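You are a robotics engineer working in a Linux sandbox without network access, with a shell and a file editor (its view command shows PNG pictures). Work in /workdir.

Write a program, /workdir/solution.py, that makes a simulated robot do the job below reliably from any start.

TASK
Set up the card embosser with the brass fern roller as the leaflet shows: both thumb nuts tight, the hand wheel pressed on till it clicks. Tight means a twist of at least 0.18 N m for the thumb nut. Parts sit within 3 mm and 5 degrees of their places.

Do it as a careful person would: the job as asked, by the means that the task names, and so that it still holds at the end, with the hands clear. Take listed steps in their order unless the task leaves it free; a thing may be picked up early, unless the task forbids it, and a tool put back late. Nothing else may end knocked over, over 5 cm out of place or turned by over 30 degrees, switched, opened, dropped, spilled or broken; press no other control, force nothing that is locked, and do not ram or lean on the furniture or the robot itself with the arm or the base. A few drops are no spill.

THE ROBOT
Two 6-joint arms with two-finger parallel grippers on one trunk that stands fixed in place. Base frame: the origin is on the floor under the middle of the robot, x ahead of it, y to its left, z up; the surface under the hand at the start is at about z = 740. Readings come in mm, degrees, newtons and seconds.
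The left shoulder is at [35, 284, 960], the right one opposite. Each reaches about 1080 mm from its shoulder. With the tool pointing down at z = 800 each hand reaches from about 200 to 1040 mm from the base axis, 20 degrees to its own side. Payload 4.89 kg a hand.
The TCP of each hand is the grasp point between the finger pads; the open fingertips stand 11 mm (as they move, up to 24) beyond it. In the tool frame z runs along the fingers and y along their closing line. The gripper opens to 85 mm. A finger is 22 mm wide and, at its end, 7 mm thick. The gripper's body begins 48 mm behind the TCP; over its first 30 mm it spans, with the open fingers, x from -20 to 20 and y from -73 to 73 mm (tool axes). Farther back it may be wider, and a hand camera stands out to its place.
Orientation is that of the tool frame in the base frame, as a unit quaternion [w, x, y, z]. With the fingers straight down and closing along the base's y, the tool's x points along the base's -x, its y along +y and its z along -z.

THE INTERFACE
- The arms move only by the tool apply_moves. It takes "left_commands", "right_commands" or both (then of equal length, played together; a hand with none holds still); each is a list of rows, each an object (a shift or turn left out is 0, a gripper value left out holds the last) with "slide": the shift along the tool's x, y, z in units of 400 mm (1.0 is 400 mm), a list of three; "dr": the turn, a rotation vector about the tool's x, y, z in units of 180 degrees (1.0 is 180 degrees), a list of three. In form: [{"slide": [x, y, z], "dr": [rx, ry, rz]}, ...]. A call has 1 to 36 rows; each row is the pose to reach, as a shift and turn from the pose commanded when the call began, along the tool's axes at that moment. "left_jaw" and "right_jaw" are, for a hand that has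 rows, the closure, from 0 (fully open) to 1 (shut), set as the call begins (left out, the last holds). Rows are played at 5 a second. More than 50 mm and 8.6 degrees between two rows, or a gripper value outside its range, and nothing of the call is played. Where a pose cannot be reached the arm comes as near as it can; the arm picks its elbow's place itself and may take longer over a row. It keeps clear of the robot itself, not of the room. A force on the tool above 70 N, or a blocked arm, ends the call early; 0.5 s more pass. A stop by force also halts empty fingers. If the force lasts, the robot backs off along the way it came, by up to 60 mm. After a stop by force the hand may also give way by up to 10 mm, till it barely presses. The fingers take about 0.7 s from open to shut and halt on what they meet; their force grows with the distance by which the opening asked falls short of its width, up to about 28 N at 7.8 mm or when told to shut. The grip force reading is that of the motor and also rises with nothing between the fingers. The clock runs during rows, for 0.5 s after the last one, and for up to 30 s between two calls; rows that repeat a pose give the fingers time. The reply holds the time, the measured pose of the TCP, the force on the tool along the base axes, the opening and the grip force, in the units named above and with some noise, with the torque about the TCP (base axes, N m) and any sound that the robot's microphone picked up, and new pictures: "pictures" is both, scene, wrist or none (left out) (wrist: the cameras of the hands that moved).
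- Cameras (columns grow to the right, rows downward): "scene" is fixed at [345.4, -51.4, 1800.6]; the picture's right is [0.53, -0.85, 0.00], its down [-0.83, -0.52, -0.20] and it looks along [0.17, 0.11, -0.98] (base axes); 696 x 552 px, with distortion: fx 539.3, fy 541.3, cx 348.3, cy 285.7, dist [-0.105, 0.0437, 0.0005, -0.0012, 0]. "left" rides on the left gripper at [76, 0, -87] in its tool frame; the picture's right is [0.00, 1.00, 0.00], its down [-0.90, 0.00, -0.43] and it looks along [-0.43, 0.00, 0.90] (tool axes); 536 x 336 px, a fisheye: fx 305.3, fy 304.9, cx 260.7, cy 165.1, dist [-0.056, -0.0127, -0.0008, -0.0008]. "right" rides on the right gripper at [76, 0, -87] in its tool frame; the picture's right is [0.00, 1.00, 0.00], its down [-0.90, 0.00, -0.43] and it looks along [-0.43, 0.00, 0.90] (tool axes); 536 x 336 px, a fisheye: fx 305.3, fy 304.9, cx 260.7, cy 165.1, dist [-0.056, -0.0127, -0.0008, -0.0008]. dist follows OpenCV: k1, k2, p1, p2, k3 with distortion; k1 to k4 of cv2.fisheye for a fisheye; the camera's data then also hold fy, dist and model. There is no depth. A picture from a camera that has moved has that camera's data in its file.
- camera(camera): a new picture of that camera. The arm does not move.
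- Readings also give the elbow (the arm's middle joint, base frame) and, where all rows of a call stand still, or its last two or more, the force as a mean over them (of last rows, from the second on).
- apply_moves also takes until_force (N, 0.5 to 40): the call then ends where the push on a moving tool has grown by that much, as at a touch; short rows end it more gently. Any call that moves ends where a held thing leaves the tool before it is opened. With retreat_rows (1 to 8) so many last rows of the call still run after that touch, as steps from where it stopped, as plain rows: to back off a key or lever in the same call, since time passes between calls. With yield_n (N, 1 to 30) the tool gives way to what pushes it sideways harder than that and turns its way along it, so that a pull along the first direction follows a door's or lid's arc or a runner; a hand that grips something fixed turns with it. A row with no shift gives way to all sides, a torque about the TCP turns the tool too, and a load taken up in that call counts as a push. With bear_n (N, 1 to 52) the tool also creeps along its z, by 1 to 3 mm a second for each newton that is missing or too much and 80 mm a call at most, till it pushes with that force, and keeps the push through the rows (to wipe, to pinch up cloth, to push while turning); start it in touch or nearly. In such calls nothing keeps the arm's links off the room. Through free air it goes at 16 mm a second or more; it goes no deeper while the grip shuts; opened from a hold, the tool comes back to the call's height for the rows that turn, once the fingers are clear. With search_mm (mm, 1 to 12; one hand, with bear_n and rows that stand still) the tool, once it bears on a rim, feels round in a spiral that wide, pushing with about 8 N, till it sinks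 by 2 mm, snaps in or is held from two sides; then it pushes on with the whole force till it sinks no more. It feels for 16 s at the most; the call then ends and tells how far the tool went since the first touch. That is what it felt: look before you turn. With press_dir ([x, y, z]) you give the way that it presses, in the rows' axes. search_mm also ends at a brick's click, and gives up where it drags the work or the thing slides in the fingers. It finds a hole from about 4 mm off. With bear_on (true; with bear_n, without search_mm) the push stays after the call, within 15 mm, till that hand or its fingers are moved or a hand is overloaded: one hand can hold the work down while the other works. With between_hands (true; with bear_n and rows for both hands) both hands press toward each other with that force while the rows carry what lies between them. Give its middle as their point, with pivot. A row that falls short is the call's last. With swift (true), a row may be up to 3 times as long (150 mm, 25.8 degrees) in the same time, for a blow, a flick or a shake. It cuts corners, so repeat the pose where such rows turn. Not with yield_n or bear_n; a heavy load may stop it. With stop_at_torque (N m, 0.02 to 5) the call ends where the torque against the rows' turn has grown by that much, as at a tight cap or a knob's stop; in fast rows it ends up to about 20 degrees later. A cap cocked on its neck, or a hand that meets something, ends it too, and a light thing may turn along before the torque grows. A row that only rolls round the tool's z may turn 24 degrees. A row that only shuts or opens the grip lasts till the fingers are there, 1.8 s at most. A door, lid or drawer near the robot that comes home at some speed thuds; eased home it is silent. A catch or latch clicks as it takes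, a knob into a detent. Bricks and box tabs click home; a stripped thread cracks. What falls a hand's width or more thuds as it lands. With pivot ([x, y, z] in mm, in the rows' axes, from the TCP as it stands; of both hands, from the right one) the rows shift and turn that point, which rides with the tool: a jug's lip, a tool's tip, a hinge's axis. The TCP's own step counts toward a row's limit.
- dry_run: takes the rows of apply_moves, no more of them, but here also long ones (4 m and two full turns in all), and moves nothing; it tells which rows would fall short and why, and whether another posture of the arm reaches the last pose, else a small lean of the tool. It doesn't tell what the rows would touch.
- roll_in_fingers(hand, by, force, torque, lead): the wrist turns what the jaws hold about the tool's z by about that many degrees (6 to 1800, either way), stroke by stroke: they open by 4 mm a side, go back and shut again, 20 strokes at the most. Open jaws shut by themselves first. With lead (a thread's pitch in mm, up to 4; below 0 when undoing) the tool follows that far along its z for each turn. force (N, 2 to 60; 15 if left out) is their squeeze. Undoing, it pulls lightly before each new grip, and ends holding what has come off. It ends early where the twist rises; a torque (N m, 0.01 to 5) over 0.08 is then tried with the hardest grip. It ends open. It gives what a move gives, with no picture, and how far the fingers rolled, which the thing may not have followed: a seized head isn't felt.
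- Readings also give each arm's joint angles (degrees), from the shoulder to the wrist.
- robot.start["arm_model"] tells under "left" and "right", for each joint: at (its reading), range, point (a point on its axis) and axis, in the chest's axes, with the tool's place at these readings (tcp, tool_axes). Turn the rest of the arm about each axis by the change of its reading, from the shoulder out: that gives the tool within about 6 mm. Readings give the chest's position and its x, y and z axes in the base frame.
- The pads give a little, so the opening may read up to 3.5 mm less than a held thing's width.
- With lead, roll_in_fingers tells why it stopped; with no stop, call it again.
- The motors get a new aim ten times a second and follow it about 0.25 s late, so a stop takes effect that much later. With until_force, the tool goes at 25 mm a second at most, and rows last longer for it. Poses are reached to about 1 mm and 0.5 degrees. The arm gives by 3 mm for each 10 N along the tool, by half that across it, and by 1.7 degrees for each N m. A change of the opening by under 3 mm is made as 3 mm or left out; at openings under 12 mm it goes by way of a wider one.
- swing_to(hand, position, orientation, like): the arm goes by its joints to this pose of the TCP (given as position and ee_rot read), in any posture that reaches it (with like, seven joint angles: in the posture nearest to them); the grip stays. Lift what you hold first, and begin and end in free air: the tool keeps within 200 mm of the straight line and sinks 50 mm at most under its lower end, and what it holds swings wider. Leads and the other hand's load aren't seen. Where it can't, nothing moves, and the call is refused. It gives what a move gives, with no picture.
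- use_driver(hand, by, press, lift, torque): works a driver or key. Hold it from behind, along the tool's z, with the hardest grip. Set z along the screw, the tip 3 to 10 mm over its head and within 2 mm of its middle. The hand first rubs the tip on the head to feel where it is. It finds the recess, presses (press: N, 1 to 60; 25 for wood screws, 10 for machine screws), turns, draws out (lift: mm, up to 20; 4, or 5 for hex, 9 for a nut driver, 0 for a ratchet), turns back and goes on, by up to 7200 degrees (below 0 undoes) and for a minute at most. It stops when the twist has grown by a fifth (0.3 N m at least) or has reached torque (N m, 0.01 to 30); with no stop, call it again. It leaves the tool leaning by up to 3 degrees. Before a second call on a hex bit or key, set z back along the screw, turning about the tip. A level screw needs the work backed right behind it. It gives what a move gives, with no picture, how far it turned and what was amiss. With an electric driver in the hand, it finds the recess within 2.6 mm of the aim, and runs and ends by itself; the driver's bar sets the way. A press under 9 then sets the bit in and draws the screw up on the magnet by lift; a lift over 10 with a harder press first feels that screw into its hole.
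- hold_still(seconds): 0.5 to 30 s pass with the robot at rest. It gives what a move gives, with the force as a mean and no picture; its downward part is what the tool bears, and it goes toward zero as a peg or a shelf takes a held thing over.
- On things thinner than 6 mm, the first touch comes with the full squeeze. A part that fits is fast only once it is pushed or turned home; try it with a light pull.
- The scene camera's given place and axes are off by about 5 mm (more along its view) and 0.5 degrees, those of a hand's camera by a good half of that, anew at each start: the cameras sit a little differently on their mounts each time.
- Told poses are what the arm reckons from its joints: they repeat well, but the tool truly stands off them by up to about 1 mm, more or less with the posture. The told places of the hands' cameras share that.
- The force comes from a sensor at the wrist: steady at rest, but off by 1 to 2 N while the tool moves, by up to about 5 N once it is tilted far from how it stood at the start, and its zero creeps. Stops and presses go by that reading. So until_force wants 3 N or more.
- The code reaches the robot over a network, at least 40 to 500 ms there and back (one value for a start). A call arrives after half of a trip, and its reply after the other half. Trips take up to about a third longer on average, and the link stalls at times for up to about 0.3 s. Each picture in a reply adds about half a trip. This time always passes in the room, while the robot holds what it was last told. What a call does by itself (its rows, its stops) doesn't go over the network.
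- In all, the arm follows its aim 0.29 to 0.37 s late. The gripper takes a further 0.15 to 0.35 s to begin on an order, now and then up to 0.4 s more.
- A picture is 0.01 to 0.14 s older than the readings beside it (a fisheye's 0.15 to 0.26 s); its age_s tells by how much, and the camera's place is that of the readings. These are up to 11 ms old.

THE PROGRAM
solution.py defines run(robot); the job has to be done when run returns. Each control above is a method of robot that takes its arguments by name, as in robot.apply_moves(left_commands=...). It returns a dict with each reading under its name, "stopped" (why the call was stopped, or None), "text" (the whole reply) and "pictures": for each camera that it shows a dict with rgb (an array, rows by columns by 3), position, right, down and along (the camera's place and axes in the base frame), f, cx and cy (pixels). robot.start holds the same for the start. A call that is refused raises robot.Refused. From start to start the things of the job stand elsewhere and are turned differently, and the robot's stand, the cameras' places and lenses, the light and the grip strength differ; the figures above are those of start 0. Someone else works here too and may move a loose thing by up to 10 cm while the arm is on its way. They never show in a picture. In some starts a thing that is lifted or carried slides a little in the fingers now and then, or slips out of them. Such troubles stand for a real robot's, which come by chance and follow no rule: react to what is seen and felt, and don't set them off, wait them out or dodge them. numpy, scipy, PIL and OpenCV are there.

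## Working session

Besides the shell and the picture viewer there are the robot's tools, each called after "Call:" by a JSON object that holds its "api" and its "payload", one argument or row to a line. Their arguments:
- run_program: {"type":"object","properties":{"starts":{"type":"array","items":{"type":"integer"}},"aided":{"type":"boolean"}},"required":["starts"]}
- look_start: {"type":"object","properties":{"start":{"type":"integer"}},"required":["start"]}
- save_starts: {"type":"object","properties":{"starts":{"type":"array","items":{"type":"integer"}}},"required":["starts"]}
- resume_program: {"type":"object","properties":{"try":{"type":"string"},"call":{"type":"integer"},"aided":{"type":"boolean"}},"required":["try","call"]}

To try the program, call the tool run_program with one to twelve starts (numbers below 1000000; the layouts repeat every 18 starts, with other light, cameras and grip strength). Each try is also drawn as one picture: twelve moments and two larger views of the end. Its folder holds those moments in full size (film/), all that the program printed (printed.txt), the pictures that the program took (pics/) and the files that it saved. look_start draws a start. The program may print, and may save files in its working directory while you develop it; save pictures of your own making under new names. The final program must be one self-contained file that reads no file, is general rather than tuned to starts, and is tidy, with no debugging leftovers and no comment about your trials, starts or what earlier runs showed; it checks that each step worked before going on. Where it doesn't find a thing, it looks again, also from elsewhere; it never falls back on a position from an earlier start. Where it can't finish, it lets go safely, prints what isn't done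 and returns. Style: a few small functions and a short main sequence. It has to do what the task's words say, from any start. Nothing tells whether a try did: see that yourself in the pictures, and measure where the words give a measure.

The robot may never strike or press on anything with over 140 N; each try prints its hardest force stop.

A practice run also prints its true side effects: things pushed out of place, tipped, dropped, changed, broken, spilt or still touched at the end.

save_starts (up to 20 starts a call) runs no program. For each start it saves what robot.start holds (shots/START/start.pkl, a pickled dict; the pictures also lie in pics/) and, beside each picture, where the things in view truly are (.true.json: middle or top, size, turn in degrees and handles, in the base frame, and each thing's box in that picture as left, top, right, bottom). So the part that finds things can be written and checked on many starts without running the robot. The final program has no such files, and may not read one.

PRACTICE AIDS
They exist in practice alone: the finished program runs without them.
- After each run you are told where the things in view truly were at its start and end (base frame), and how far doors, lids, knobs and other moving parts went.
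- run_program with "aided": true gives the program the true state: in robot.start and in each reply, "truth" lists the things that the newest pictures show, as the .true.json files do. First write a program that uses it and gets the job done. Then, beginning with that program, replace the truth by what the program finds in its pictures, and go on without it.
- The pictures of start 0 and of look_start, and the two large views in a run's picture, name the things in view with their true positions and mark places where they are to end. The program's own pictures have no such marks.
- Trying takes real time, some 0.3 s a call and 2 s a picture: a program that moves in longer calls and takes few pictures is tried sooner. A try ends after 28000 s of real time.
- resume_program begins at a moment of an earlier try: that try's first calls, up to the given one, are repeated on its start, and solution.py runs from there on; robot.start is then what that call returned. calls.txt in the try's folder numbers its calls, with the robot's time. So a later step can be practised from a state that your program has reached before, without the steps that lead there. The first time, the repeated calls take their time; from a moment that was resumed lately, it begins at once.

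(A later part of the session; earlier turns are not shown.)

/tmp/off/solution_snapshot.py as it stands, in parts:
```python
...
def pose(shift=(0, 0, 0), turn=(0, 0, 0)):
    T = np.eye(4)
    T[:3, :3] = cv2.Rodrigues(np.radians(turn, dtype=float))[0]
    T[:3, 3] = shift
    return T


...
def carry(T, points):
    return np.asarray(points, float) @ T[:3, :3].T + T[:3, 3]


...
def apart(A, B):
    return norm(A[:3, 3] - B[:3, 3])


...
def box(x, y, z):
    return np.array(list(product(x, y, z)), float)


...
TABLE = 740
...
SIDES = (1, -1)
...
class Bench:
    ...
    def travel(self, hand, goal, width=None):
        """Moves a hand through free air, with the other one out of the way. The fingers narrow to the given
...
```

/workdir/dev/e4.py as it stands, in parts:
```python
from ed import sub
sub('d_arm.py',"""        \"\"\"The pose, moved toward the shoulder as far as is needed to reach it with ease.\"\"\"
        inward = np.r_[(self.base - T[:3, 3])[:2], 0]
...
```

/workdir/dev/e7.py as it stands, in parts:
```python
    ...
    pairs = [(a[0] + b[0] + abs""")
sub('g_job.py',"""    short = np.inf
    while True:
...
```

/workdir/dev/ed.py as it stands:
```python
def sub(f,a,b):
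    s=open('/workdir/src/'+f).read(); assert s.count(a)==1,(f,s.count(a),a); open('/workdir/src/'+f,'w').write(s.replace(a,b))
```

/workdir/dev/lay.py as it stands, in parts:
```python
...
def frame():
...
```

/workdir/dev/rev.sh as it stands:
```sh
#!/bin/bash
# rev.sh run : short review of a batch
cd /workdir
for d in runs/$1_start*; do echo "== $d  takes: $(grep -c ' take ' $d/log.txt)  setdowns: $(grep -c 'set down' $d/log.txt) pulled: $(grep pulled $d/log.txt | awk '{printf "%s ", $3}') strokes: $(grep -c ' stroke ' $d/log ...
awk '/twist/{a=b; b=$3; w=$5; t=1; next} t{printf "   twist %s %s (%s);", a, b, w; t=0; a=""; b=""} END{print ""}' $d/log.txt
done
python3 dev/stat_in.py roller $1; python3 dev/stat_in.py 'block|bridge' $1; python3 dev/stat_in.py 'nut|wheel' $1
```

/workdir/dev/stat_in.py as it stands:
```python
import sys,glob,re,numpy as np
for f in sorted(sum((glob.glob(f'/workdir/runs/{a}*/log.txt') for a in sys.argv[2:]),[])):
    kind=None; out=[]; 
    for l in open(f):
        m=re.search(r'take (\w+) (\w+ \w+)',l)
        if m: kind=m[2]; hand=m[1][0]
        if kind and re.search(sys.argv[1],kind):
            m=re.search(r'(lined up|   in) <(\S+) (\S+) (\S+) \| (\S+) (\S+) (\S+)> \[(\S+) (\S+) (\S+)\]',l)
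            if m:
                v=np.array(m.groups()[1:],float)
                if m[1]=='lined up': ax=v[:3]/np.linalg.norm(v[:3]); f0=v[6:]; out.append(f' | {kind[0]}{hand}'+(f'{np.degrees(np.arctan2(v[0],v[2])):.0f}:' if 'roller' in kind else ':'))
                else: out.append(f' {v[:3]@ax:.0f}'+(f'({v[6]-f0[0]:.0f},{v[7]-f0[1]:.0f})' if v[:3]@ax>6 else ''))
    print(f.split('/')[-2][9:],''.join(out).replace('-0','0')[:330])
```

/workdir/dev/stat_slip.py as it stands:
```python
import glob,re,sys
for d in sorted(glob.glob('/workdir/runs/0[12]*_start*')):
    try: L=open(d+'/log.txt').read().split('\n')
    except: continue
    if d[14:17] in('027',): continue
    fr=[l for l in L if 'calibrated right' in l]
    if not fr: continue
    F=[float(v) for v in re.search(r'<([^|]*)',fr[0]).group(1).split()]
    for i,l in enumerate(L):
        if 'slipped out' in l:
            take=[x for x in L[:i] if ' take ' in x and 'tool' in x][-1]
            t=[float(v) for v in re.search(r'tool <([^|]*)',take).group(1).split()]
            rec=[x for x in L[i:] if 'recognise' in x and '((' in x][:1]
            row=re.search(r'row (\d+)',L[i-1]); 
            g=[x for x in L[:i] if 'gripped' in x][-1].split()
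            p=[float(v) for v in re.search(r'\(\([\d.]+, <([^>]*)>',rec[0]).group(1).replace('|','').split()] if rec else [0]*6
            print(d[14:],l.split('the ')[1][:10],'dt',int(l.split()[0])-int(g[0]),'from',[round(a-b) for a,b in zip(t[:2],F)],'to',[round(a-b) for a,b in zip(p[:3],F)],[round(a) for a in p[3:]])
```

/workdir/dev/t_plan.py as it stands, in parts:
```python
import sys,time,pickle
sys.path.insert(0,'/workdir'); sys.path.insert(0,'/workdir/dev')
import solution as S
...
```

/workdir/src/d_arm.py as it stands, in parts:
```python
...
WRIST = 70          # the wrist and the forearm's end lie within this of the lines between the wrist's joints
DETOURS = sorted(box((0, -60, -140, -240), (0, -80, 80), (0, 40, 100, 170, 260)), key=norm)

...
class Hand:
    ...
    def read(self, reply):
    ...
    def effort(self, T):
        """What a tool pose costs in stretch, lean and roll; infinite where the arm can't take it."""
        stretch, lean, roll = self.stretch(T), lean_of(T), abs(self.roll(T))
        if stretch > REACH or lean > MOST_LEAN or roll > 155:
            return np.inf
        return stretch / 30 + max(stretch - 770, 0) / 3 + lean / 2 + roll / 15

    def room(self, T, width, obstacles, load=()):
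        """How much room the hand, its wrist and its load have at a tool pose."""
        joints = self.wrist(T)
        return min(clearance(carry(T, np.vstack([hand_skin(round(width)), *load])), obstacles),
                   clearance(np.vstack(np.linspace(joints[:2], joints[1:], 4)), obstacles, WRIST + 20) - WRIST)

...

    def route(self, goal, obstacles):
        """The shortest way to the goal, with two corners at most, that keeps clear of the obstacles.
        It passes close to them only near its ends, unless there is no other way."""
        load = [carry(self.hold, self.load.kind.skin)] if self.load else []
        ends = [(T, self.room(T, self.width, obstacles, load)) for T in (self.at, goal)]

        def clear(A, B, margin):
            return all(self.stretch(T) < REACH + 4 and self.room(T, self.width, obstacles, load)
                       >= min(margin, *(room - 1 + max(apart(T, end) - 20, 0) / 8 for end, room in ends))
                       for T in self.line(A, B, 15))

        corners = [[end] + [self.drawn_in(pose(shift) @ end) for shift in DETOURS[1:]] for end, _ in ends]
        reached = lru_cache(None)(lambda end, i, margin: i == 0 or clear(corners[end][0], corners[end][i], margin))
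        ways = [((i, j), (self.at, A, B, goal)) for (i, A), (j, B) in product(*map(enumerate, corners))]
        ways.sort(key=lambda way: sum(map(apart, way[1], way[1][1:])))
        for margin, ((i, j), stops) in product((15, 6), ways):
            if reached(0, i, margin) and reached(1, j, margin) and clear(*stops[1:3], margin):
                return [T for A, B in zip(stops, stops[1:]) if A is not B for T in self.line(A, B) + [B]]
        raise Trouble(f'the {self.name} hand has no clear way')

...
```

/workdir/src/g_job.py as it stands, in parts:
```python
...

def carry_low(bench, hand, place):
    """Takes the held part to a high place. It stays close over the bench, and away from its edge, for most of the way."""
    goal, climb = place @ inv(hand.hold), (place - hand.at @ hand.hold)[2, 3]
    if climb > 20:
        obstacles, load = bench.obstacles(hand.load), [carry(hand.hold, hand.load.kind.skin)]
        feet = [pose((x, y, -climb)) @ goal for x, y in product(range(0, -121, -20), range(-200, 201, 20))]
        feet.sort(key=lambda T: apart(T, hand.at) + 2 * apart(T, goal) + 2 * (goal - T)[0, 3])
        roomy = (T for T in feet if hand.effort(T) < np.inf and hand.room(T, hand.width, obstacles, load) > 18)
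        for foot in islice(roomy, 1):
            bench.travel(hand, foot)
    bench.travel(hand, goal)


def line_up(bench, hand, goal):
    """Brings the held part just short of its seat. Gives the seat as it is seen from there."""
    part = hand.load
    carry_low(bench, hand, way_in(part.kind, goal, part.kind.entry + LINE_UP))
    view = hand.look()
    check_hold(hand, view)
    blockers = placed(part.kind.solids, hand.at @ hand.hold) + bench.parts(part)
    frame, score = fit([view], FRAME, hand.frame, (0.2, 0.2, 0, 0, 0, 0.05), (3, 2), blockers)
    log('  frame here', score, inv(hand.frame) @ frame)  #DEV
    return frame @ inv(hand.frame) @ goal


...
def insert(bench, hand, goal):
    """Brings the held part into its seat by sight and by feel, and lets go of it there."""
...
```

Call:
{"api": "run_program", "payload": {
  "starts": [167,153,160,129,131,149,172,173,174,175,176,177]
}}

```text
start 167: the program ran to its end; ended at 1081 s after 425 calls; force stops 0; side effects: none; picture: runs/032_start167/film.png
truly, at the start (base frame, mm): rubber roller middle [735.0, 183.0, 772.0], turned 30.0 degrees; fern roller middle [793.0, 226.0, 772.0], turned 30.0 degrees; pressure block middle [703.0, -423.0, 752.0], turned 111.0 degrees; pressure block middle [784.0, -272.0, 752.0], turned 140.0 degrees; bridge plate middle [875.0, -359.0, 755.0], turned -83.0 degrees; thumb nut middle [900.0, -59.0, 747.0], turned -7.0 degrees; thumb nut middle [700.0, -173.0, 747.0], turned -54.0 degrees; hand wheel middle [1052.0, -341.0, 772.0], turned 176.0 degrees; roller cradle middle [794.0, 227.0, 757.0], turned -60.0 degrees; ribbed roller middle [855.0, 263.0, 772.0], turned 30.0 degrees
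truly, at the end (base frame, mm): rubber roller middle [835.0, -83.0, 784.0], turned 0.0 degrees; fern roller middle [835.0, -75.0, 820.0], turned 0.0 degrees; pressure block middle [835.0, -130.0, 842.0], turned 90.0 degrees; bridge plate middle [835.0, -75.0, 870.0], turned 90.0 degrees; thumb nut middle [855.0, -20.0, 870.0], turned 66.0 degrees; thumb nut middle [815.0, -130.0, 870.0], turned 159.0 degrees; hand wheel middle [835.0, -152.0, 784.0], turned -180.0 degrees; gift tray middle [705.0, 520.0, 760.0], turned -90.0 degrees
343 Trying again: the pressure block slipped out of the fingers.
751 Trying again: the thumb nut slipped out of the fingers.
1073 The embosser is set up.

start 153: the program ran to its end; ended at 857 s after 337 calls; force stops 0; side effects: none; picture: runs/032_start153/film.png
truly, at the start (base frame, mm): rubber roller middle [546.0, 207.0, 772.0], turned -14.0 degrees; fern roller middle [618.0, 198.0, 772.0], turned -14.0 degrees; pressure block middle [642.0, -442.0, 752.0], turned -116.0 degrees; pressure block middle [581.0, -18.0, 752.0], turned 178.0 degrees; bridge plate middle [665.0, -346.0, 755.0], turned -153.0 degrees; thumb nut middle [836.0, -331.0, 747.0], turned -29.0 degrees; thumb nut middle [557.0, -91.0, 747.0], turned 104.0 degrees; hand wheel middle [913.0, -370.0, 772.0], turned -156.0 degrees; ribbed roller middle [687.0, 180.0, 772.0], turned -14.0 degrees; roller cradle middle [618.0, 197.0, 757.0], turned -104.0 degrees; embosser leaflet middle [852.0, 9.0, 873.0], turned -92.0 degrees
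truly, at the end (base frame, mm): rubber roller middle [685.0, -83.0, 784.0], turned 0.0 degrees; fern roller middle [685.0, -74.0, 820.0], turned 0.0 degrees; pressure block middle [685.0, -130.0, 842.0], turned -90.0 degrees; pressure block middle [685.0, -20.0, 842.0], turned 90.0 degrees; bridge plate middle [686.0, -75.0, 870.0], turned -90.0 degrees; thumb nut middle [665.0, -130.0, 870.0], turned 68.0 degrees; thumb nut middle [705.0, -20.0, 870.0], turned -114.0 degrees; hand wheel middle [685.0, -152.0, 784.0], turned -180.0 degrees; gift tray middle [555.0, 520.0, 760.0], turned -90.0 degrees; orange sock middle [544.0, 729.0, 746.0], its own corners (two of the hem, then the upper outer ends) [[442.0, 833.0, 747.0], [504.0, 676.0, 747.0], [678.0, 656.0, 748.0], [681.0, 713.0, 749.0]], the middle of its top edge [522.0, 747.0, 743.0], 100% lying open
850 The embosser is set up.

start 160: the program ran to its end; ended at 867 s after 345 calls; force stops 0; side effects: none; picture: runs/032_start160/film.png
truly, at the start (base frame, mm): rubber roller middle [777.0, 378.0, 772.0], turned -5.0 degrees; fern roller middle [850.0, 380.0, 772.0], turned -5.0 degrees; pressure block middle [739.0, -259.0, 752.0], turned -80.0 degrees; pressure block middle [817.0, -168.0, 752.0], turned 112.0 degrees; bridge plate middle [903.0, -310.0, 755.0], turned 92.0 degrees; thumb nut middle [783.0, -372.0, 747.0], turned 60.0 degrees; thumb nut middle [711.0, -40.0, 747.0], turned -44.0 degrees; hand wheel middle [1024.0, -285.0, 772.0], turned -148.0 degrees
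truly, at the end (base frame, mm): rubber roller middle [835.0, 17.0, 784.0], turned 0.0 degrees; fern roller middle [835.0, 26.0, 820.0], turned 0.0 degrees; bridge plate middle [836.0, 25.0, 870.0], turned -90.0 degrees; thumb nut middle [815.0, -30.0, 870.0], turned 156.0 degrees; thumb nut middle [855.0, 80.0, 870.0], turned 68.0 degrees; hand wheel middle [835.0, -52.0, 784.0], turned -180.0 degrees; gift tray middle [705.0, 620.0, 760.0], turned -90.0 degrees
861 The embosser is set up.

start 129: the program ran to its end; ended at 944 s after 373 calls; force stops 0; side effects: none; picture: runs/032_start129/film.png
truly, at the start (base frame, mm): rubber roller middle [690.0, 469.0, 772.0], turned 2.0 degrees; fern roller middle [761.0, 480.0, 772.0], turned 2.0 degrees; pressure block middle [1030.0, -129.0, 752.0], turned 71.0 degrees; pressure block middle [853.0, -165.0, 752.0], turned 0.0 degrees; bridge plate middle [738.0, -35.0, 755.0], turned 27.0 degrees; thumb nut middle [1054.0, -214.0, 747.0], turned -124.0 degrees; thumb nut middle [714.0, 135.0, 747.0], turned -175.0 degrees; hand wheel middle [919.0, -242.0, 772.0], turned -152.0 degrees
truly, at the end (base frame, mm): rubber roller middle [835.0, 117.0, 784.0], turned 0.0 degrees; fern roller middle [835.0, 126.0, 820.0], turned 0.0 degrees; pressure block middle [835.0, 70.0, 842.0], turned 90.0 degrees; pressure block middle [835.0, 180.0, 842.0], turned -90.0 degrees; bridge plate middle [835.0, 124.0, 870.0], turned -90.0 degrees; thumb nut middle [815.0, 70.0, 870.0], turned 22.0 degrees; thumb nut middle [855.0, 180.0, 870.0], turned -62.0 degrees; hand wheel middle [835.0, 48.0, 784.0], turned -180.0 degrees; yellow t-shirt middle [733.0, -596.0, 762.0], its own corners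 (two of the hem, then the upper outer ends) [[714.0, -648.0, 743.0], [732.0, -589.0, 742.0], [800.0, -617.0, 741.0], [621.0, -546.0, 741.0]], the middle of its top edge [741.0, -539.0, 742.0], 22% lying open; roller cradle middle [762.0, 480.0, 757.0], turned -88.0 degrees
938 The embosser is set up.

start 131: the program ran to its end; ended at 1094 s after 405 calls; force stops 0; side effects: none; picture: runs/032_start131/film.png
truly, at the start (base frame, mm): rubber roller middle [735.0, 183.0, 772.0], turned 30.0 degrees; fern roller middle [793.0, 226.0, 772.0], turned 30.0 degrees; pressure block middle [703.0, -423.0, 752.0], turned 111.0 degrees; pressure block middle [784.0, -272.0, 752.0], turned 140.0 degrees; bridge plate middle [875.0, -359.0, 755.0], turned -83.0 degrees; thumb nut middle [900.0, -59.0, 747.0], turned -7.0 degrees; thumb nut middle [700.0, -173.0, 747.0], turned -54.0 degrees; hand wheel middle [1052.0, -341.0, 772.0], turned 176.0 degrees; roller cradle middle [794.0, 227.0, 757.0], turned -60.0 degrees; ribbed roller middle [855.0, 263.0, 772.0], turned 30.0 degrees
truly, at the end (base frame, mm): rubber roller middle [835.0, -83.0, 784.0], turned 0.0 degrees; fern roller middle [835.0, -75.0, 820.0], turned 0.0 degrees; pressure block middle [835.0, -130.0, 842.0], turned 90.0 degrees; pressure block middle [835.0, -20.0, 842.0], turned 90.0 degrees; bridge plate middle [835.0, -76.0, 870.0], turned 90.0 degrees; thumb nut middle [855.0, -20.0, 870.0], turned 66.0 degrees; thumb nut middle [815.0, -130.0, 870.0], turned 21.0 degrees; hand wheel middle [835.0, -152.0, 784.0], turned -180.0 degrees; gift tray middle [705.0, 520.0, 760.0], turned -90.0 degrees
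322 Trying again: the pressure block slipped out of the fingers.
1089 The embosser is set up.

start 149: the program ran to its end; ended at 917 s after 357 calls; force stops 0; side effects: none; picture: runs/032_start149/film.png
truly, at the start (base frame, mm): rubber roller middle [735.0, 183.0, 772.0], turned 30.0 degrees; fern roller middle [793.0, 226.0, 772.0], turned 30.0 degrees; pressure block middle [703.0, -423.0, 752.0], turned 111.0 degrees; pressure block middle [784.0, -272.0, 752.0], turned 140.0 degrees; bridge plate middle [875.0, -359.0, 755.0], turned -83.0 degrees; thumb nut middle [900.0, -59.0, 747.0], turned -7.0 degrees; thumb nut middle [700.0, -173.0, 747.0], turned -54.0 degrees; hand wheel middle [1052.0, -341.0, 772.0], turned 176.0 degrees
truly, at the end (base frame, mm): rubber roller middle [835.0, -83.0, 784.0], turned 0.0 degrees; fern roller middle [835.0, -75.0, 820.0], turned 0.0 degrees; pressure block middle [835.0, -130.0, 842.0], turned 90.0 degrees; bridge plate middle [834.0, -76.0, 870.0], turned 90.0 degrees; thumb nut middle [855.0, -20.0, 870.0], turned 69.0 degrees; thumb nut middle [815.0, -130.0, 870.0], turned 20.0 degrees; hand wheel middle [835.0, -152.0, 784.0], turned -180.0 degrees; gift tray middle [705.0, 520.0, 760.0], turned -90.0 degrees
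910 The embosser is set up.

start 172: the program ran to its end; ended at 928 s after 336 calls; force stops 0; side effects: none; picture: runs/032_start172/film.png
truly, at the start (base frame, mm): rubber roller middle [704.0, 424.0, 772.0], turned -1.0 degrees; fern roller middle [776.0, 432.0, 772.0], turned -1.0 degrees; pressure block middle [572.0, 323.0, 752.0], turned 75.0 degrees; pressure block middle [535.0, -280.0, 752.0], turned 120.0 degrees; bridge plate middle [678.0, -150.0, 755.0], turned -128.0 degrees; thumb nut middle [834.0, -227.0, 747.0], turned 59.0 degrees; thumb nut middle [584.0, 136.0, 747.0], turned -106.0 degrees; hand wheel middle [844.0, -131.0, 772.0], turned -176.0 degrees; roller cradle middle [777.0, 432.0, 757.0], turned -91.0 degrees; ribbed roller middle [848.0, 431.0, 772.0], turned -1.0 degrees; gift tray middle [555.0, 720.0, 760.0], turned -90.0 degrees
truly, at the end (base frame, mm): rubber roller middle [685.0, 117.0, 784.0], turned 0.0 degrees; fern roller middle [685.0, 124.0, 820.0], turned 0.0 degrees; pressure block middle [685.0, 180.0, 842.0], turned 90.0 degrees; pressure block middle [685.0, 70.0, 842.0], turned 90.0 degrees; bridge plate middle [685.0, 125.0, 870.0], turned -90.0 degrees; thumb nut middle [665.0, 70.0, 870.0], turned -142.0 degrees; thumb nut middle [705.0, 180.0, 870.0], turned 26.0 degrees; hand wheel middle [685.0, 48.0, 784.0], turned -180.0 degrees; yellow t-shirt middle [583.0, -596.0, 762.0], its own corners (two of the hem, then the upper outer ends) [[564.0, -648.0, 743.0], [582.0, -589.0, 742.0], [650.0, -617.0, 741.0], [471.0, -546.0, 741.0]], the middle of its top edge [591.0, -539.0, 742.0], 22% lying open; gift tray middle [555.0, 720.0, 760.0], turned -90.0 degrees
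921 The embosser is set up.

start 173: the program ran to its end; ended at 862 s after 357 calls; force stops 0; side effects: none; picture: runs/032_start173/film.png
truly, at the start (base frame, mm): rubber roller middle [706.0, 290.0, 772.0], turned 4.0 degrees; fern roller middle [777.0, 303.0, 772.0], turned 4.0 degrees; pressure block middle [796.0, 120.0, 752.0], turned 165.0 degrees; pressure block middle [854.0, -399.0, 752.0], turned 78.0 degrees; bridge plate middle [691.0, -299.0, 755.0], turned 70.0 degrees; thumb nut middle [797.0, -172.0, 747.0], turned 2.0 degrees; thumb nut middle [806.0, -330.0, 747.0], turned -115.0 degrees; hand wheel middle [917.0, -294.0, 772.0], turned -151.0 degrees
truly, at the end (base frame, mm): rubber roller middle [835.0, -33.0, 784.0], turned 0.0 degrees; fern roller middle [835.0, -25.0, 820.0], turned 0.0 degrees; pressure block middle [835.0, 30.0, 842.0], turned 90.0 degrees; bridge plate middle [835.0, -25.0, 870.0], turned 90.0 degrees; thumb nut middle [855.0, 30.0, 870.0], turned 109.0 degrees; thumb nut middle [815.0, -80.0, 870.0], turned -20.0 degrees; hand wheel middle [835.0, -102.0, 784.0], turned 0.0 degrees; gift tray middle [705.0, 570.0, 760.0], turned -90.0 degrees
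278 Trying again: the pressure block is no longer where it was.
857 The embosser is set up.

start 174: the program ran to its end; ended at 785 s after 327 calls; force stops 0; side effects: none; picture: runs/032_start174/film.png
truly, at the start (base frame, mm): rubber roller middle [701.0, 349.0, 772.0], turned 8.0 degrees; fern roller middle [771.0, 367.0, 772.0], turned 8.0 degrees; pressure block middle [578.0, -48.0, 752.0], turned 129.0 degrees; pressure block middle [728.0, -197.0, 752.0], turned -151.0 degrees; bridge plate middle [690.0, -338.0, 755.0], turned 93.0 degrees; thumb nut middle [558.0, 60.0, 747.0], turned 134.0 degrees; thumb nut middle [653.0, -211.0, 747.0], turned 137.0 degrees; hand wheel middle [860.0, -238.0, 772.0], turned 170.0 degrees; chock block middle [858.0, -238.0, 746.0], turned -100.0 degrees; roller cradle middle [772.0, 367.0, 757.0], turned -82.0 degrees; ribbed roller middle [843.0, 377.0, 772.0], turned 8.0 degrees
truly, at the end (base frame, mm): rubber roller middle [685.0, 17.0, 784.0], turned 0.0 degrees; fern roller middle [685.0, 25.0, 820.0], turned 0.0 degrees; pressure block middle [685.0, 80.0, 842.0], turned 90.0 degrees; pressure block middle [685.0, -30.0, 842.0], turned -90.0 degrees; bridge plate middle [685.0, 25.0, 870.0], turned -90.0 degrees; thumb nut middle [705.0, 80.0, 870.0], turned -112.0 degrees; thumb nut middle [665.0, -30.0, 870.0], turned -111.0 degrees; hand wheel middle [685.0, -52.0, 784.0], turned 0.0 degrees; gift tray middle [555.0, 620.0, 760.0], turned -90.0 degrees; yellow t-shirt middle [583.0, -696.0, 762.0], its own corners (two of the hem, then the upper outer ends) [[564.0, -748.0, 743.0], [582.0, -689.0, 742.0], [650.0, -717.0, 741.0], [471.0, -646.0, 741.0]], the middle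 of its top edge [591.0, -639.0, 742.0], 22% lying open
780 The embosser is set up.

start 175: the program ran to its end; ended at 889 s after 345 calls; force stops 0; side effects: none; picture: runs/032_start175/film.png
truly, at the start (base frame, mm): rubber roller middle [625.0, 225.0, 772.0], turned 27.0 degrees; fern roller middle [685.0, 266.0, 772.0], turned 27.0 degrees; pressure block middle [828.0, -195.0, 752.0], turned -158.0 degrees; pressure block middle [731.0, -312.0, 752.0], turned 11.0 degrees; bridge plate middle [680.0, -206.0, 755.0], turned -107.0 degrees; thumb nut middle [978.0, -260.0, 747.0], turned -16.0 degrees; thumb nut middle [640.0, -58.0, 747.0], turned -131.0 degrees; hand wheel middle [906.0, -215.0, 772.0], turned 152.0 degrees; roller cradle middle [686.0, 266.0, 757.0], turned -63.0 degrees; ribbed roller middle [749.0, 299.0, 772.0], turned 27.0 degrees
truly, at the end (base frame, mm): rubber roller middle [735.0, 17.0, 784.0], turned 0.0 degrees; fern roller middle [735.0, 25.0, 820.0], turned 0.0 degrees; pressure block middle [735.0, -30.0, 842.0], turned 90.0 degrees; bridge plate middle [735.0, 25.0, 870.0], turned -90.0 degrees; thumb nut middle [715.0, -30.0, 870.0], turned 70.0 degrees; thumb nut middle [755.0, 80.0, 870.0], turned 3.0 degrees; hand wheel middle [735.0, -52.0, 784.0], turned 0.0 degrees; gift tray middle [605.0, 620.0, 760.0], turned -90.0 degrees; yellow t-shirt middle [633.0, -696.0, 762.0], its own corners (two of the hem, then the upper outer ends) [[614.0, -748.0, 743.0], [632.0, -689.0, 742.0], [700.0, -717.0, 741.0], [521.0, -646.0, 741.0]], the middle of its top edge [641.0, -639.0, 742.0], 22% lying open; roller cradle middle [686.0, 266.0, 757.0], turned -63.0 degrees
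882 The embosser is set up.

start 176: the program ran to its end; ended at 940 s after 363 calls; force stops 0; side effects: none; picture: runs/032_start176/film.png
truly, at the start (base frame, mm): rubber roller middle [682.0, 323.0, 772.0], turned 2.0 degrees; fern roller middle [754.0, 335.0, 772.0], turned 2.0 degrees; pressure block middle [889.0, -417.0, 752.0], turned -40.0 degrees; pressure block middle [641.0, 86.0, 752.0], turned 53.0 degrees; bridge plate middle [710.0, -368.0, 755.0], turned -11.0 degrees; thumb nut middle [750.0, -157.0, 747.0], turned 27.0 degrees; thumb nut middle [612.0, -5.0, 747.0], turned 157.0 degrees; hand wheel middle [871.0, -303.0, 772.0], turned 176.0 degrees; chock block middle [870.0, -303.0, 746.0], turned -94.0 degrees; roller cradle middle [755.0, 335.0, 757.0], turned -88.0 degrees; embosser leaflet middle [907.0, -49.0, 873.0], turned -93.0 degrees; ribbed roller middle [826.0, 337.0, 772.0], turned 2.0 degrees
truly, at the end (base frame, mm): rubber roller middle [735.0, -33.0, 784.0], turned 0.0 degrees; fern roller middle [735.0, -25.0, 820.0], turned 0.0 degrees; pressure block middle [735.0, -80.0, 842.0], turned -90.0 degrees; pressure block middle [735.0, 30.0, 842.0], turned 90.0 degrees; bridge plate middle [736.0, -25.0, 870.0], turned 90.0 degrees; thumb nut middle [715.0, -80.0, 870.0], turned -21.0 degrees; thumb nut middle [755.0, 30.0, 870.0], turned 109.0 degrees; hand wheel middle [735.0, -102.0, 784.0], turned 0.0 degrees; gift tray middle [605.0, 570.0, 760.0], turned -90.0 degrees; yellow t-shirt middle [633.0, -746.0, 762.0], its own corners (two of the hem, then the upper outer ends) [[614.0, -798.0, 743.0], [632.0, -739.0, 742.0], [700.0, -767.0, 741.0], [521.0, -696.0, 741.0]], the middle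 of its top edge [641.0, -689.0, 742.0], 22% lying open
410 Trying again: the thumb nut slipped out of the fingers.
444 Trying again: the thumb nut slipped out of the fingers.
932 The embosser is set up.

start 177: the program ran to its end; ended at 901 s after 337 calls; force stops 0; side effects: none; picture: runs/032_start177/film.png
truly, at the start (base frame, mm): rubber roller middle [695.0, 338.0, 772.0], turned 10.0 degrees; fern roller middle [765.0, 359.0, 772.0], turned 10.0 degrees; pressure block middle [759.0, 192.0, 752.0], turned -84.0 degrees; pressure block middle [1008.0, -287.0, 752.0], turned -30.0 degrees; bridge plate middle [785.0, -80.0, 755.0], turned -58.0 degrees; thumb nut middle [735.0, -251.0, 747.0], turned 29.0 degrees; thumb nut middle [891.0, -208.0, 747.0], turned -23.0 degrees; hand wheel middle [1027.0, -221.0, 772.0], turned 164.0 degrees; roller cradle middle [765.0, 360.0, 757.0], turned -80.0 degrees; ribbed roller middle [835.0, 372.0, 772.0], turned 10.0 degrees; gift tray middle [705.0, 670.0, 760.0], turned -90.0 degrees
truly, at the end (base frame, mm): rubber roller middle [835.0, 67.0, 784.0], turned 0.0 degrees; fern roller middle [835.0, 75.0, 820.0], turned 0.0 degrees; pressure block middle [835.0, 130.0, 842.0], turned -90.0 degrees; pressure block middle [835.0, 20.0, 842.0], turned -90.0 degrees; bridge plate middle [835.0, 75.0, 870.0], turned -90.0 degrees; thumb nut middle [815.0, 20.0, 870.0], turned 100.0 degrees; thumb nut middle [855.0, 130.0, 870.0], turned 117.0 degrees; hand wheel middle [835.0, -2.0, 784.0], turned -180.0 degrees
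894 The embosser is set up.
```

```bash
cd /workdir; cp -r src src_032; dev/rev.sh 032 2>&1 | cut -c1-200; grep -h LEANT runs/032*/log.txt | head; python3 dev/stat_slip.py | head -0; sed -i 's/0\[12\]\*_start/0[3-9]*_start/' dev/stat_slip.py; python3 dev/stat_slip.py
```

```text
== runs/032_start129  takes: 11  setdowns: 3 pulled: 0.00 0.00  strokes: 12 snap: 22  other sounds: 
   twist 0.19 0.26 (26.00);   twist 0.29 0.33 (24.40);
== runs/032_start131  takes: 12  setdowns: 3 pulled: 0.00 0.00  strokes: 14 snap: 22  other sounds: thud 
   twist 0.28 0.32 (24.40);   twist 0.29 0.32 (23.90);
== runs/032_start149  takes: 9  setdowns: 1 pulled: 0.00 0.00  strokes: 14 snap: 22  other sounds: 
   twist 0.23 0.33 (24.00);   twist 0.26 0.40 (24.50);
== runs/032_start153  takes: 8  setdowns: 0 pulled: 0.00 0.00  strokes: 13 snap: 22  other sounds: 
   twist 0.30 0.34 (24.40);   twist 0.29 0.29 (24.00);
== runs/032_start160  takes: 9  setdowns: 1 pulled: 0.00 0.00  strokes: 13 snap: 22  other sounds: 
   twist 0.25 0.31 (24.30);   twist 0.29 0.31 (24.00);
== runs/032_start167  takes: 12  setdowns: 2 pulled: 0.00 0.00  strokes: 14 snap: 18  other sounds: thud 
   twist 0.28 0.31 (24.00);   twist 0.29 0.34 (24.00);
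== runs/032_start172  takes: 8  setdowns: 0 pulled: 0.00 0.00  strokes: 12 snap: 22  other sounds: 
   twist 0.19 0.27 (26.10);   twist 0.27 0.35 (24.40);
== runs/032_start173  takes: 10  setdowns: 1 pulled: 0.00 0.10  strokes: 13 snap: 22  other sounds: 
   twist 0.25 0.33 (24.50);   twist 0.28 0.35 (24.10);
== runs/032_start174  takes: 8  setdowns: 0 pulled: 0.00 0.00  strokes: 12 snap: 18  other sounds: 
   twist 0.30 0.36 (24.00);   twist 0.27 0.29 (24.00);
== runs/032_start175  takes: 9  setdowns: 1 pulled: 0.00 0.00  strokes: 12 snap: 18  other sounds: 
   twist 0.27 0.32 (23.90);   twist 0.19 0.34 (23.90);
== runs/032_start176  takes: 10  setdowns: 0 pulled: 0.10 0.00  strokes: 12 snap: 22  other sounds: 
   twist 0.27 0.36 (24.00);   twist 0.27 0.36 (24.00);
== runs/032_start177  takes: 9  setdowns: 1 pulled: 0.00 0.00  strokes: 12 snap: 22  other sounds: 
   twist 0.23 0.24 (25.20);   twist 0.28 0.29 (24.10);
129  | rl0: 1 | fl0: 1
131  | rl20: 70(-1,-1) 1 | fl20: 1
149  | rl20: 1 | fl20: 1
153  | rl0: 0 | fl0: 1
160  | rl0: 1 | fl1: 2
167  | rl21: 72(-1,0) 71(0,0) 71(0,0) | rl20: 73(0,0) 73(0,0) | rl20: 72(0,0) 57(0,0) 2 | fl20: 36(-2,0) 2
172  | rl0: 64(0,-1) 0 | fl0: 3 3
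173  | rl10: 1 | fl11: 2
174  | rl0: 0 | fl0: 1
175  | rl0: 0 | fl0: 0
176  | rl0: 0 | fl1: 0
177  | rl0: 69(0,0) 1 | fl-1: 1
129  | pl: 0 | pr: 0 | bl: 1
131  | pr: 2 2 | pr: 0 | br: 2 0
149  | pr: 0 | pr: 1 | br: 0
153  | pr: 0 | pr: 0 | br: 0
160  | pr: -1 | pr: -1 | br: 0
167  | pr: 0 | pr: 0 | br: 0
172  | pl: 1 | pr: 3 3 | br: 2 0
173  | pl: 0 | pr: 2 2 | br: 1
174  | pr: 0 | pr: 20(-1,0) 2 | br: 0
175  | pr: -1 | pr: 2 | br: 0
176  | pl: 0 | pr: 0 | br: 0
177  | pl: 1 | pr: 0 | bl: 0
129  | tl: 5 | tl: 4 | hr: 12(0,-1) 1
131  | tr: 5 | tr: 4 | hr: 12(0,0) 1
149  | tr: 4 | tr: 4 | hr: 13(0,-1) 1
153  | tl: 5 | tr: 4 | hr: 1
160  | tl: 5 | tr: 4 | hr: 1
167  | tr: 4 | tr: 4 | hr: 12(-1,-1) 1
172  | tl: 5 | tr: 5 | hr: 1
173  | tl: 5 | tr: 4 | hr: 1
174  | tl: 5 | tr: 5 | hr: 1
175  | tl: 4 | tr: 4 | hr: 13(0,-1) 1
176  | tl: 4 | tr: 4 | hr: 0
177  | tl: 5 | tr: 4 | hr: 1
031_start160 bridge pla dt 4 from [68, -335] to [65, -323, 0] [0, 0, 10]
031_start160 bridge pla dt 2 from [65, -323] to [64, -323, 0] [0, 0, 11]
031_start165 bridge pla dt 2 from [-97, -161] to [-97, -160, 0] [0, 0, -63]
031_start167 pressure b dt 5 from [-51, -197] to [-836, 74, -740] [0, 0, 0]
031_start168 thumb nut  dt 4 from [-59, 94] to [-71, 82, 0] [0, 0, 0]
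031_start168 thumb nut  dt 4 from [31, -333] to [-30, -231, 0] [0, 0, 0]
032_start131 pressure b dt 7 from [-50, -197] to [-142, -64, 24] [179, 18, 0]
032_start167 pressure b dt 4 from [-50, -197] to [-4, -149, 0] [0, 0, 4]
032_start167 thumb nut  dt 9 from [-135, -99] to [-101, -1, 13] [45, -98, -98]
032_start176 thumb nut  dt 7 from [-124, 21] to [-64, 125, 0] [0, 0, 0]
032_start176 thumb nut  dt 6 from [-65, 125] to [-46, 134, 0] [0, 0, 0]
Exception ignored on flushing sys.stdout:
BrokenPipeError: [Errno 32] Broken pipe
```

```bash
cd /workdir; grep -A34 "take left rubber" runs/032_start167/log.txt | grep -v stopped | cut -c1-200; grep -A1 -h "slipped" runs/032*/log.txt | cut -c1-200; grep -B1 -h "slipped" runs/032*/log.txt | grep row | cut -c1-100
```

```text
   [k007_take]   183 take left rubber roller 0.67 <-0.3 0.8 0.0 | 0.0 0.0 0.1> tool <729.2 189.3 786.3 | 89.9 156.0 0.0> 0.00
  188   gripped <0.3 0.7 -0.3 | 0.1 -0.1 -0.2> 35.60 33.00 [1.80 1.70 0.70]
   [k008_hold]   197   hold 0.66 <0.2 -1.1 -2.1 | 0.0 0.0 0.0> 0.65 <0.1 -1.1 -2.0 | -0.0 -0.2 -0.0>
   [k009_line_up]   197   frame here 0.60 <-0.3 0.4 0.0 | 0.0 0.0 0.0>
  200   lined up <29.3 -0.3 77.6 | 0.1 0.1 0.3> [-1.00 -0.40 -2.60]
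  202   in <24.8 -0.2 68.1 | 0.1 0.1 0.3> [-1.90 -0.60 -3.00]
  203   in <23.8 -0.5 67.2 | 0.1 0.1 0.2> [-1.10 -0.30 -2.80]
  204   in <23.9 -0.4 66.6 | 0.1 0.1 0.3> [-1.10 -0.50 -3.30]
   [k010_hold]   208   hold 0.60 <0.0 -0.1 -0.1 | 0.0 0.0 0.0> 0.60 <0.0 -0.0 -0.1 | 0.0 0.1 -0.0>
   [k011_line_up]   208   frame here 0.58 <-0.4 0.3 0.0 | 0.0 0.0 0.0>
  212   lined up <29.3 -0.1 79.2 | -0.1 -0.2 -0.2> [-0.80 -0.10 -2.60]
  213   in <25.1 -0.1 68.9 | -0.1 -0.2 -0.2> [-1.00 0.30 -2.30]
  214   in <24.9 0.2 68.1 | 0.0 -0.1 -0.1> [-0.30 -0.30 -2.60]
   [k012_hold]   218   hold 0.61 <-0.0 -0.1 0.1 | 0.0 0.0 0.0> 0.62 <0.0 -0.0 -0.0 | -0.0 0.2 0.0>
   [k013_line_up]   218   frame here 0.59 <-0.5 0.2 0.0 | 0.0 0.0 0.0>
  222   lined up <28.3 0.1 78.8 | 0.1 -0.1 0.3> [-0.40 -0.30 -2.10]
  223   in <24.2 -0.3 67.7 | 0.1 -0.1 0.2> [-0.80 -0.40 -2.80]
  225   in <18.7 -0.5 53.7 | 0.1 0.0 0.2> [-0.70 -0.70 -2.60]
  229   in <-0.4 -0.5 1.8 | -0.1 -0.1 0.3> [-1.00 0.00 -1.20]
  249 recognise rubber roller <832.7 -74.6 785.6 | -0.2 -20.1 0.0> ((0.78, <835.1 -73.9 784.1 | -0.6 0.7 -0.3>))
   [k014_inspect]   249 in seat? 0.62 0.64 <-0.5 0.4 0.1 | -0.6 0.7 -0.3>
  266 recognise fern roller <791.8 225.3 772.0 | 0.0 0.0 29.9> ((0.50, <791.5 224.2 772.0 | 0.0 0.0 30.2>))
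   [k015_inspect]   266 in seat? 306.33 30.54 <-44.2 299.3 -48.0 | 0.0 0.0 30.5>
   [k016_take]   274 take left fern roller 0.45 <0.1 1.2 0.0 | 0.0 0.0 0.0> tool <791.0 225.3 786.3 | 89.7 156.1 0.0> 0.00
  279   gripped <0.0 0.6 0.1 | -0.0 0.2 0.4> 35.60 33.40 [2.80 0.40 0.30]
   [k017_hold]   289   hold 0.32 <0.4 -0.9 -2.3 | 0.0 0.0 0.0> 0.35 <0.9 -0.9 -3.4 | 0.0 1.4 -0.0>
   [k018_line_up]   289   frame here 0.61 <-0.3 0.3 0.0 | 0.0 0.0 0.0>
  322 !! Trying again: the pressure block slipped out of the fingers.
  337 recognise pressure block <781.3 -90.3 736.8 | -0.5 0.0 -0.1> ((0.73, <692.7 -138.5 763.7 | 179.1 18.2 0.0>))
--
  343 !! Trying again: the pressure block slipped out of the fingers.
  358 recognise pressure block <834.8 -218.7 736.8 | -0.0 0.5 0.3> ((0.98, <832.0 -223.4 739.8 | 0.0 0.0 4.2>))
--
  751 !! Trying again: the thumb nut slipped out of the fingers.
  753    stopped: None thud
--
  410 !! Trying again: the thumb nut slipped out of the fingers.
  427 recognise thumb nut <679.6 103.6 742.6 | 0.2 0.3 89.0> ((0.94, <671.2 100.1 740.5 | 0.0 0.0 0.0>))
--
  444 !! Trying again: the thumb nut slipped out of the fingers.
  460 recognise thumb nut <692.1 108.4 742.6 | 0.0 -0.1 98.5> ((0.96, <689.3 108.4 740.5 | 0.0 0.0 0.0>))
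  322    stopped: stopped in row 9 (right hand): the held thing left the tool; the commanded pose is
  343    stopped: stopped in row 8 (right hand): the held thing left the tool; the commanded pose is
  751    stopped: stopped in row 7 (right hand): the held thing left the tool; the commanded pose is
  410    stopped: stopped in row 22 (left hand): the held thing left the tool; the commanded pose is
  444    stopped: stopped in row 18 (left hand): the held thing left the tool; the commanded pose is
```

```bash
cd /workdir; cat > /tmp/e.py <<'E'
import sys; sys.path.insert(0,'/workdir/dev')
from ed import sub
sub('d_arm.py','box((0, -60, -140, -240),','box((0, -50, -100, -150, -240),')
sub('d_arm.py','''    def route(self, goal, obstacles):
        """The shortest way to the goal,''','''    def toll(self, A, B):
        """The length of a move. With a load it counts for more where that is high up or near the bench's edge."""
        if not self.load:
            return apart(A, B)
        x, _, z = ((A + B) @ self.hold / 2 - self.frame)[:3, 3]
        return apart(A, B) * (1 + (z / 40) ** 2 + (min(x + 60, 0) / 35) ** 2)

    def route(self, goal, obstacles):
        """The cheapest way to the goal,''')
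sub('d_arm.py','sum(map(apart, way[1], way[1][1:]))','sum(map(self.toll, way[1], way[1][1:]))')
sub('g_job.py','feet.sort(key=lambda T: apart(T, hand.at) + 2 * apart(T, goal) + 2 * (goal - T)[0, 3])','feet.sort(key=lambda T: hand.toll(hand.at, T) + 2 * hand.toll(T, goal) + 5 * (goal - T)[0, 3])')
E
python3 /tmp/e.py; ./build.sh dev; cd dev; (python3 t_plan3.py 5 9 13 > /tmp/off/a.txt &); python3 t_plan3.py 3 16 14 > /tmp/off/b.txt; sleep 40; cat /tmp/off/a.txt /tmp/off/b.txt | sed -E 's/ v2 c[0-9/]+ room[0-9]+//g' | cut -c1-230
```

```text
1521 ../solution.py
layout 5 True
   early thumb nut right 25.0 room 9.7 [ 0.04 -0.   -1.  ] [-0.  1. -0.] <-20.0 140.0 0.5 | 0.0 0.0 29.9>
   rubber fit l lean0>20 rows20 high8 from[-78   0 114] minx-78 x-130 z178 2.4s
   fern r fit l lean0>20 rows27 high8 from[-78   0 114] minx-78 x-130 z178 2.4s
   pressu fit r lean0>0 rows19 high6 from[-60  48  98] minx-60 x-80 z127 1.5s
   pressu fit r lean0>0 rows14 high6 from[   0 -115   90] minx-0 x-111 z140 1.5s
   bridge fit r lean0>0 rows42 high10 from[-80   0  73] minx-80 x-130 z180 2.8s
   thumb  fit r lean0>0 rows21 high7 from[ -3 129  74] minx-10 x-50 z140 2.2s
   thumb  fit r lean0>0 rows23 high8 from[ -20 -135   73] minx-20 x-127 z140 1.5s
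   hand w fit r lean28>22 rows11 high0 from minx0 x-0 z72 1.1s
layout 9 True
   rubber fit l lean0>0 rows20 high7 from[-74  56 136] minx-74 x-111 z178 3.3s
   fern r fit l lean0>0 rows20 high7 from[-70   0 107] minx-70 x-130 z178 3.0s
   pressu fit r lean0>0 rows19 high6 from[-60  55  98] minx-60 x-102 z127 2.2s
   pressu fit r lean0>0 rows17 high6 from[   0 -115   90] minx-0 x-94 z140 1.5s
   bridge fit r lean0>0 rows25 high10 from[-80   0  73] minx-80 x-130 z180 2.6s
   thumb  fit l lean0>0 rows32 high13 from[-88 111  74] minx-88 x-125 z140 2.1s
   thumb  fit r lean0>0 rows25 high8 from[ -20 -135   73] minx-20 x-20 z140 1.5s
   hand w fit r lean22>22 rows11 high0 from minx0 x-0 z72 1.4s
layout 13 True
   rubber fit l lean0>0 rows20 high7 from[-70   0 107] minx-70 x-130 z178 2.8s
   fern r fit l lean0>0 rows17 high7 from[-70   0 107] minx-70 x-130 z178 2.2s
   pressu fit r lean10>10 rows32 high6 from[-70  42  98] minx-70 x-110 z127 1.5s
   pressu fit r lean0>0 rows18 high6 from[   0 -115   90] minx0 x-3 z140 1.6s
   bridge fit r lean0>0 rows22 high12 from[-80   0  80] minx-80 x-104 z180 2.4s
   thumb  fit l lean0>0 rows37 high14 from[-123  106   72] minx-130 x-130 z140 2.2s
   thumb  MOVE r lean15>15 rows13 high0 from minx0 x-20 z40 1.3s<-20.0 -180.0 0.5 | 0.0 0.0 0.1> | fit r lean0>0 rows23 high8 from[ -20 -135   74] minx-20 x-20 z140 1.5s
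   hand w fit r lean20>22 rows10 high0 from minx0 x-0 z72 1.1s
layout 3 True
   rubber fit l lean0>0 rows23 high8 from[-74 120 125] minx-74 x-144 z178 2.6s
   fern r fit l lean0>0 rows21 high8 from[-74 120 125] minx-74 x-99 z178 2.0s
   pressu MOVE r lean0>0 rows13 high0 from minx0 x-20 z39 1.4s<-20.0 -260.0 -0.2 | 0.0 0.0 -0.2> | fit l lean10>10 rows20 high6 from[-70  42  98] minx-70 x-110 z127 1.8s
   pressu MOVE r lean30>30 rows7 high0 from minx0 x-20 z37 1.1s<-20.0 -260.0 -0.2 | 0.0 0.0 -0.2> | fit r lean10>10 rows11 high6 from[   0 -115   90] minx-0 x-13 z140 1.4s
   bridge fit l lean0>0 rows29 high10 from[-80   0  73] minx-80 x-130 z180 2.9s
   thumb  fit l lean0>0 rows34 high8 from[ 20 135  73] minx20 x-121 z140 2.2s
   thumb  MOVE r lean30>30 rows9 high0 from minx0 x-20 z38 2.1s<-20.0 -180.0 0.5 | 0.0 0.0 29.8> | fit l lean0>0 rows28 high8 from[ -20 -135   74] minx-20 x-21 z140 2.0s
   hand w fit r lean22>22 rows8 high0 from minx0 x-0 z68 1.4s
layout 16 True
   rubber fit l lean0>0 rows22 high7 from[-70   0 107] minx-70 x-130 z178 2.3s
   fern r fit l lean0>0 rows19 high8 from[-75 120 125] minx-75 x-100 z178 2.2s
   pressu fit r lean10>10 rows19 high6 from[-70  42  98] minx-70 x-110 z127 1.3s
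   pressu fit r lean0>0 rows13 high6 from[   0 -115   90] minx-0 x-77 z140 1.5s
   bridge fit r lean0>0 rows41 high10 from[-80   0  73] minx-80 x-180 z180 3.1s
   thumb  fit l lean0>0 rows32 high13 from[-87 103  74] minx-87 x-122 z140 2.4s
   thumb  fit r lean0>0 rows25 high8 from[ -20 -135   73] minx-20 x-51 z140 1.8s
   hand w MOVE r lean30>0 rows9 high0 from minx0 x-20 z69 1.6s<-20.0 -300.0 25.7 | 0.0 0.0 -0.1> | fit r lean22>22 rows6 high0 from minx0 x-16 z61 1.5s
layout 14 True
   rubber fit l lean0>0 rows22 high7 from[-70   0 107] minx-70 x-130 z178 2.7s
   fern r fit l lean0>0 rows20 high8 from[-75 120 125] minx-75 x-100 z178 2.5s
   pressu fit l lean0>0 rows16 high6 from[  0 115  90] minx-0 x-86 z140 2.0s
   pressu fit r lean0>0 rows20 high6 from[   0 -115   90] minx-0 x-0 z140 1.6s
   bridge fit r lean0>0 rows31 high10 from[-80   0  73] minx-80 x-130 z180 2.7s
   thumb  fit l lean0>0 rows36 high8 from[ 20 135  73] minx20 x-124 z140 2.5s
   thumb  fit r lean0>0 rows14 high7 from[ -20 -135  107] minx-20 x-20 z140 2.0s
   hand w fit r lean20>22 rows10 high0 from minx0 x-0 z72 1.5s
```

```bash
cd /workdir; cat > /tmp/e.py <<'E'
import sys; sys.path.insert(0,'/workdir/dev')
from ed import sub
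sub('d_arm.py','(min(x + 60, 0) / 35) ** 2)','(min(x + 110 - z, 0) / 25) ** 2)')
sub('d_arm.py','where that is high up or near the bench\'s edge."""','where that would fall far, or off the bench."""')
s=open('/workdir/src/g_job.py').read()
a=s.index('def carry_low('); b=s.index('def line_up')
s=s[:a]+'''def carry_low(bench, hand, place):
    """Takes the held part to a place over the frame. It stays close over the bench till it is beside the frame."""
    goal, height = place @ inv(hand.hold), (hand.at @ hand.hold)[2, 3] - TABLE
    if place[2, 3] > TABLE + height + 20:
        obstacles, load = bench.obstacles(hand.load), [carry(hand.hold, hand.load.kind.skin)]
        spots = [carry(bench.frame, (x, v * y, height)) for x, y, v in product(range(20, -101, -20), range(115, 240, 20), SIDES)]
        feet = sorted((pose(spot - place[:3, 3]) @ goal for spot in spots), key=lambda T: hand.toll(hand.at, T) + 2 * hand.toll(T, goal))
        for foot in islice((T for T in feet if hand.effort(T) < np.inf and hand.room(T, hand.width, obstacles, load) > 18), 1):
            bench.travel(hand, foot)
    bench.travel(hand, goal)


'''+s[b:]
open('/workdir/src/g_job.py','w').write(s)
E
python3 /tmp/e.py; ./build.sh dev; cd dev; (python3 t_plan3.py 5 9 13 > /tmp/off/a.txt &); python3 t_plan3.py 3 16 14 > /tmp/off/b.txt; sleep 40; cat /tmp/off/a.txt /tmp/off/b.txt | sed -E 's/ v2 c[0-9/]+ room[0-9]+//g; s/MOVE.*\| fit/M+fit/' | grep -v "hand w" | cut -c1-130
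```

```text
1520 ../solution.py
layout 5 True
   early thumb nut right 25.1 room 9.6 [ 0.03  0.01 -1.  ] [-0.01  1.    0.01] <-20.0 140.0 0.5 | 0.0 0.0 29.9>
   rubber fit l lean0>20 rows24 high14 from[ 20 176 112] minx-0 x-87 z178 2.4s
   fern r fit l lean0>20 rows24 high13 from[  0 236 112] minx-0 x-37 z178 2.3s
   pressu fit r lean0>0 rows23 high6 from[-60  75  98] minx-60 x-102 z127 1.4s
   pressu fit r lean0>0 rows14 high6 from[   0 -115   90] minx0 x-111 z140 1.2s
   bridge fit r lean0>0 rows38 high13 from[   0 -255   80] minx-0 x-0 z180 1.9s
   thumb  fit r lean0>0 rows21 high7 from[ -3 129  74] minx-10 x-50 z140 1.7s
   thumb  fit r lean0>0 rows25 high8 from[ -20 -215   80] minx-20 x-127 z140 1.7s
layout 9 True
   rubber fit l lean0>0 rows20 high8 from[-80 108 125] minx-80 x-111 z178 2.8s
   fern r fit l lean0>0 rows21 high9 from[-56 162 114] minx-56 x-63 z178 2.8s
   pressu fit r lean0>0 rows23 high6 from[-60  75  98] minx-60 x-102 z127 1.9s
   pressu fit r lean0>0 rows17 high6 from[   0 -115   90] minx0 x-94 z140 1.3s
   bridge fit r lean0>0 rows24 high13 from[   0 -255   80] minx-0 x-18 z180 2.5s
   thumb  fit l lean0>0 rows36 high8 from[  7 136  74] minx7 x-128 z140 1.8s
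   thumb  fit r lean0>0 rows27 high8 from[   0 -215   80] minx-20 x-20 z140 1.4s
layout 13 True
   rubber fit l lean0>0 rows17 high8 from[-80 108 125] minx-80 x-110 z178 2.6s
   fern r fit l lean0>0 rows16 high10 from[-70 156 112] minx-70 x-70 z178 2.2s
   pressu fit r lean10>10 rows35 high7 from[-60 195  80] minx-60 x-160 z127 1.8s
   pressu fit r lean0>0 rows18 high6 from[   0 -115   90] minx-0 x-3 z140 1.4s
   bridge fit r lean0>0 rows16 high12 from[ -80 -115   73] minx-80 x-80 z180 2.5s
   thumb  fit l lean0>0 rows37 high14 from[-123  107   72] minx-130 x-130 z140 2.9s
   thumb  M+fit r lean0>0 rows25 high8 from[ -20 -215   80] minx-20 x-20 z140 1.5s
layout 3 True
   rubber fit l lean0>0 rows23 high14 from[ 20 255 112] minx0 x-111 z178 2.4s
   fern r fit l lean0>0 rows21 high12 from[  0 155 105] minx-0 x-67 z178 2.0s
   pressu M+fit l lean10>10 rows22 high5 from[-45 160  92] minx-45 x-70 z127 1.7s
   pressu M+fit r lean10>10 rows11 high6 from[   0 -115   90] minx-0 x-13 z140 1.2s
   bridge fit l lean0>0 rows28 high12 from[ -81 -115   73] minx-81 x-97 z180 2.7s
   thumb  fit l lean0>0 rows33 high7 from[  7 135  74] minx7 x-121 z140 1.7s
   thumb  M+fit l lean0>0 rows30 high8 from[ -25 -212   80] minx-25 x-25 z140 1.5s
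layout 16 True
   rubber fit l lean0>0 rows23 high10 from[-51 197 107] minx-51 x-56 z178 2.3s
   fern r fit l lean0>0 rows19 high12 from[  0 155 105] minx-0 x-0 z178 2.0s
   pressu fit r lean10>10 rows21 high8 from[-60 115  80] minx-60 x-110 z127 1.7s
   pressu fit r lean0>0 rows14 high8 from[ -12 -115   91] minx-12 x-77 z167 1.6s
   bridge fit r lean0>0 rows40 high12 from[  20 -175   73] minx-0 x-0 z180 2.0s
   thumb  fit l lean0>0 rows35 high7 from[  6 135  74] minx6 x-124 z140 2.2s
   thumb  fit r lean0>0 rows27 high8 from[ -20 -215   80] minx-20 x-51 z140 1.4s
layout 14 True
   rubber fit l lean0>0 rows21 high10 from[-51 197 107] minx-51 x-51 z178 2.5s
   fern r fit l lean0>0 rows19 high12 from[ -1 155 105] minx-1 x-1 z178 2.1s
   pressu fit l lean0>0 rows13 high6 from[-60  75  98] minx-60 x-92 z127 1.6s
   pressu fit r lean0>0 rows19 high6 from[  20 -115   90] minx-0 x-0 z140 1.5s
   bridge fit r lean0>0 rows30 high12 from[ -80 -115   73] minx-80 x-80 z180 2.0s
   thumb  fit l lean0>0 rows32 high8 from[  6 135  74] minx6 x-122 z140 1.8s
   thumb  fit r lean0>0 rows13 high8 from[   0 -215   80] minx-20 x-20 z140 1.9s
```

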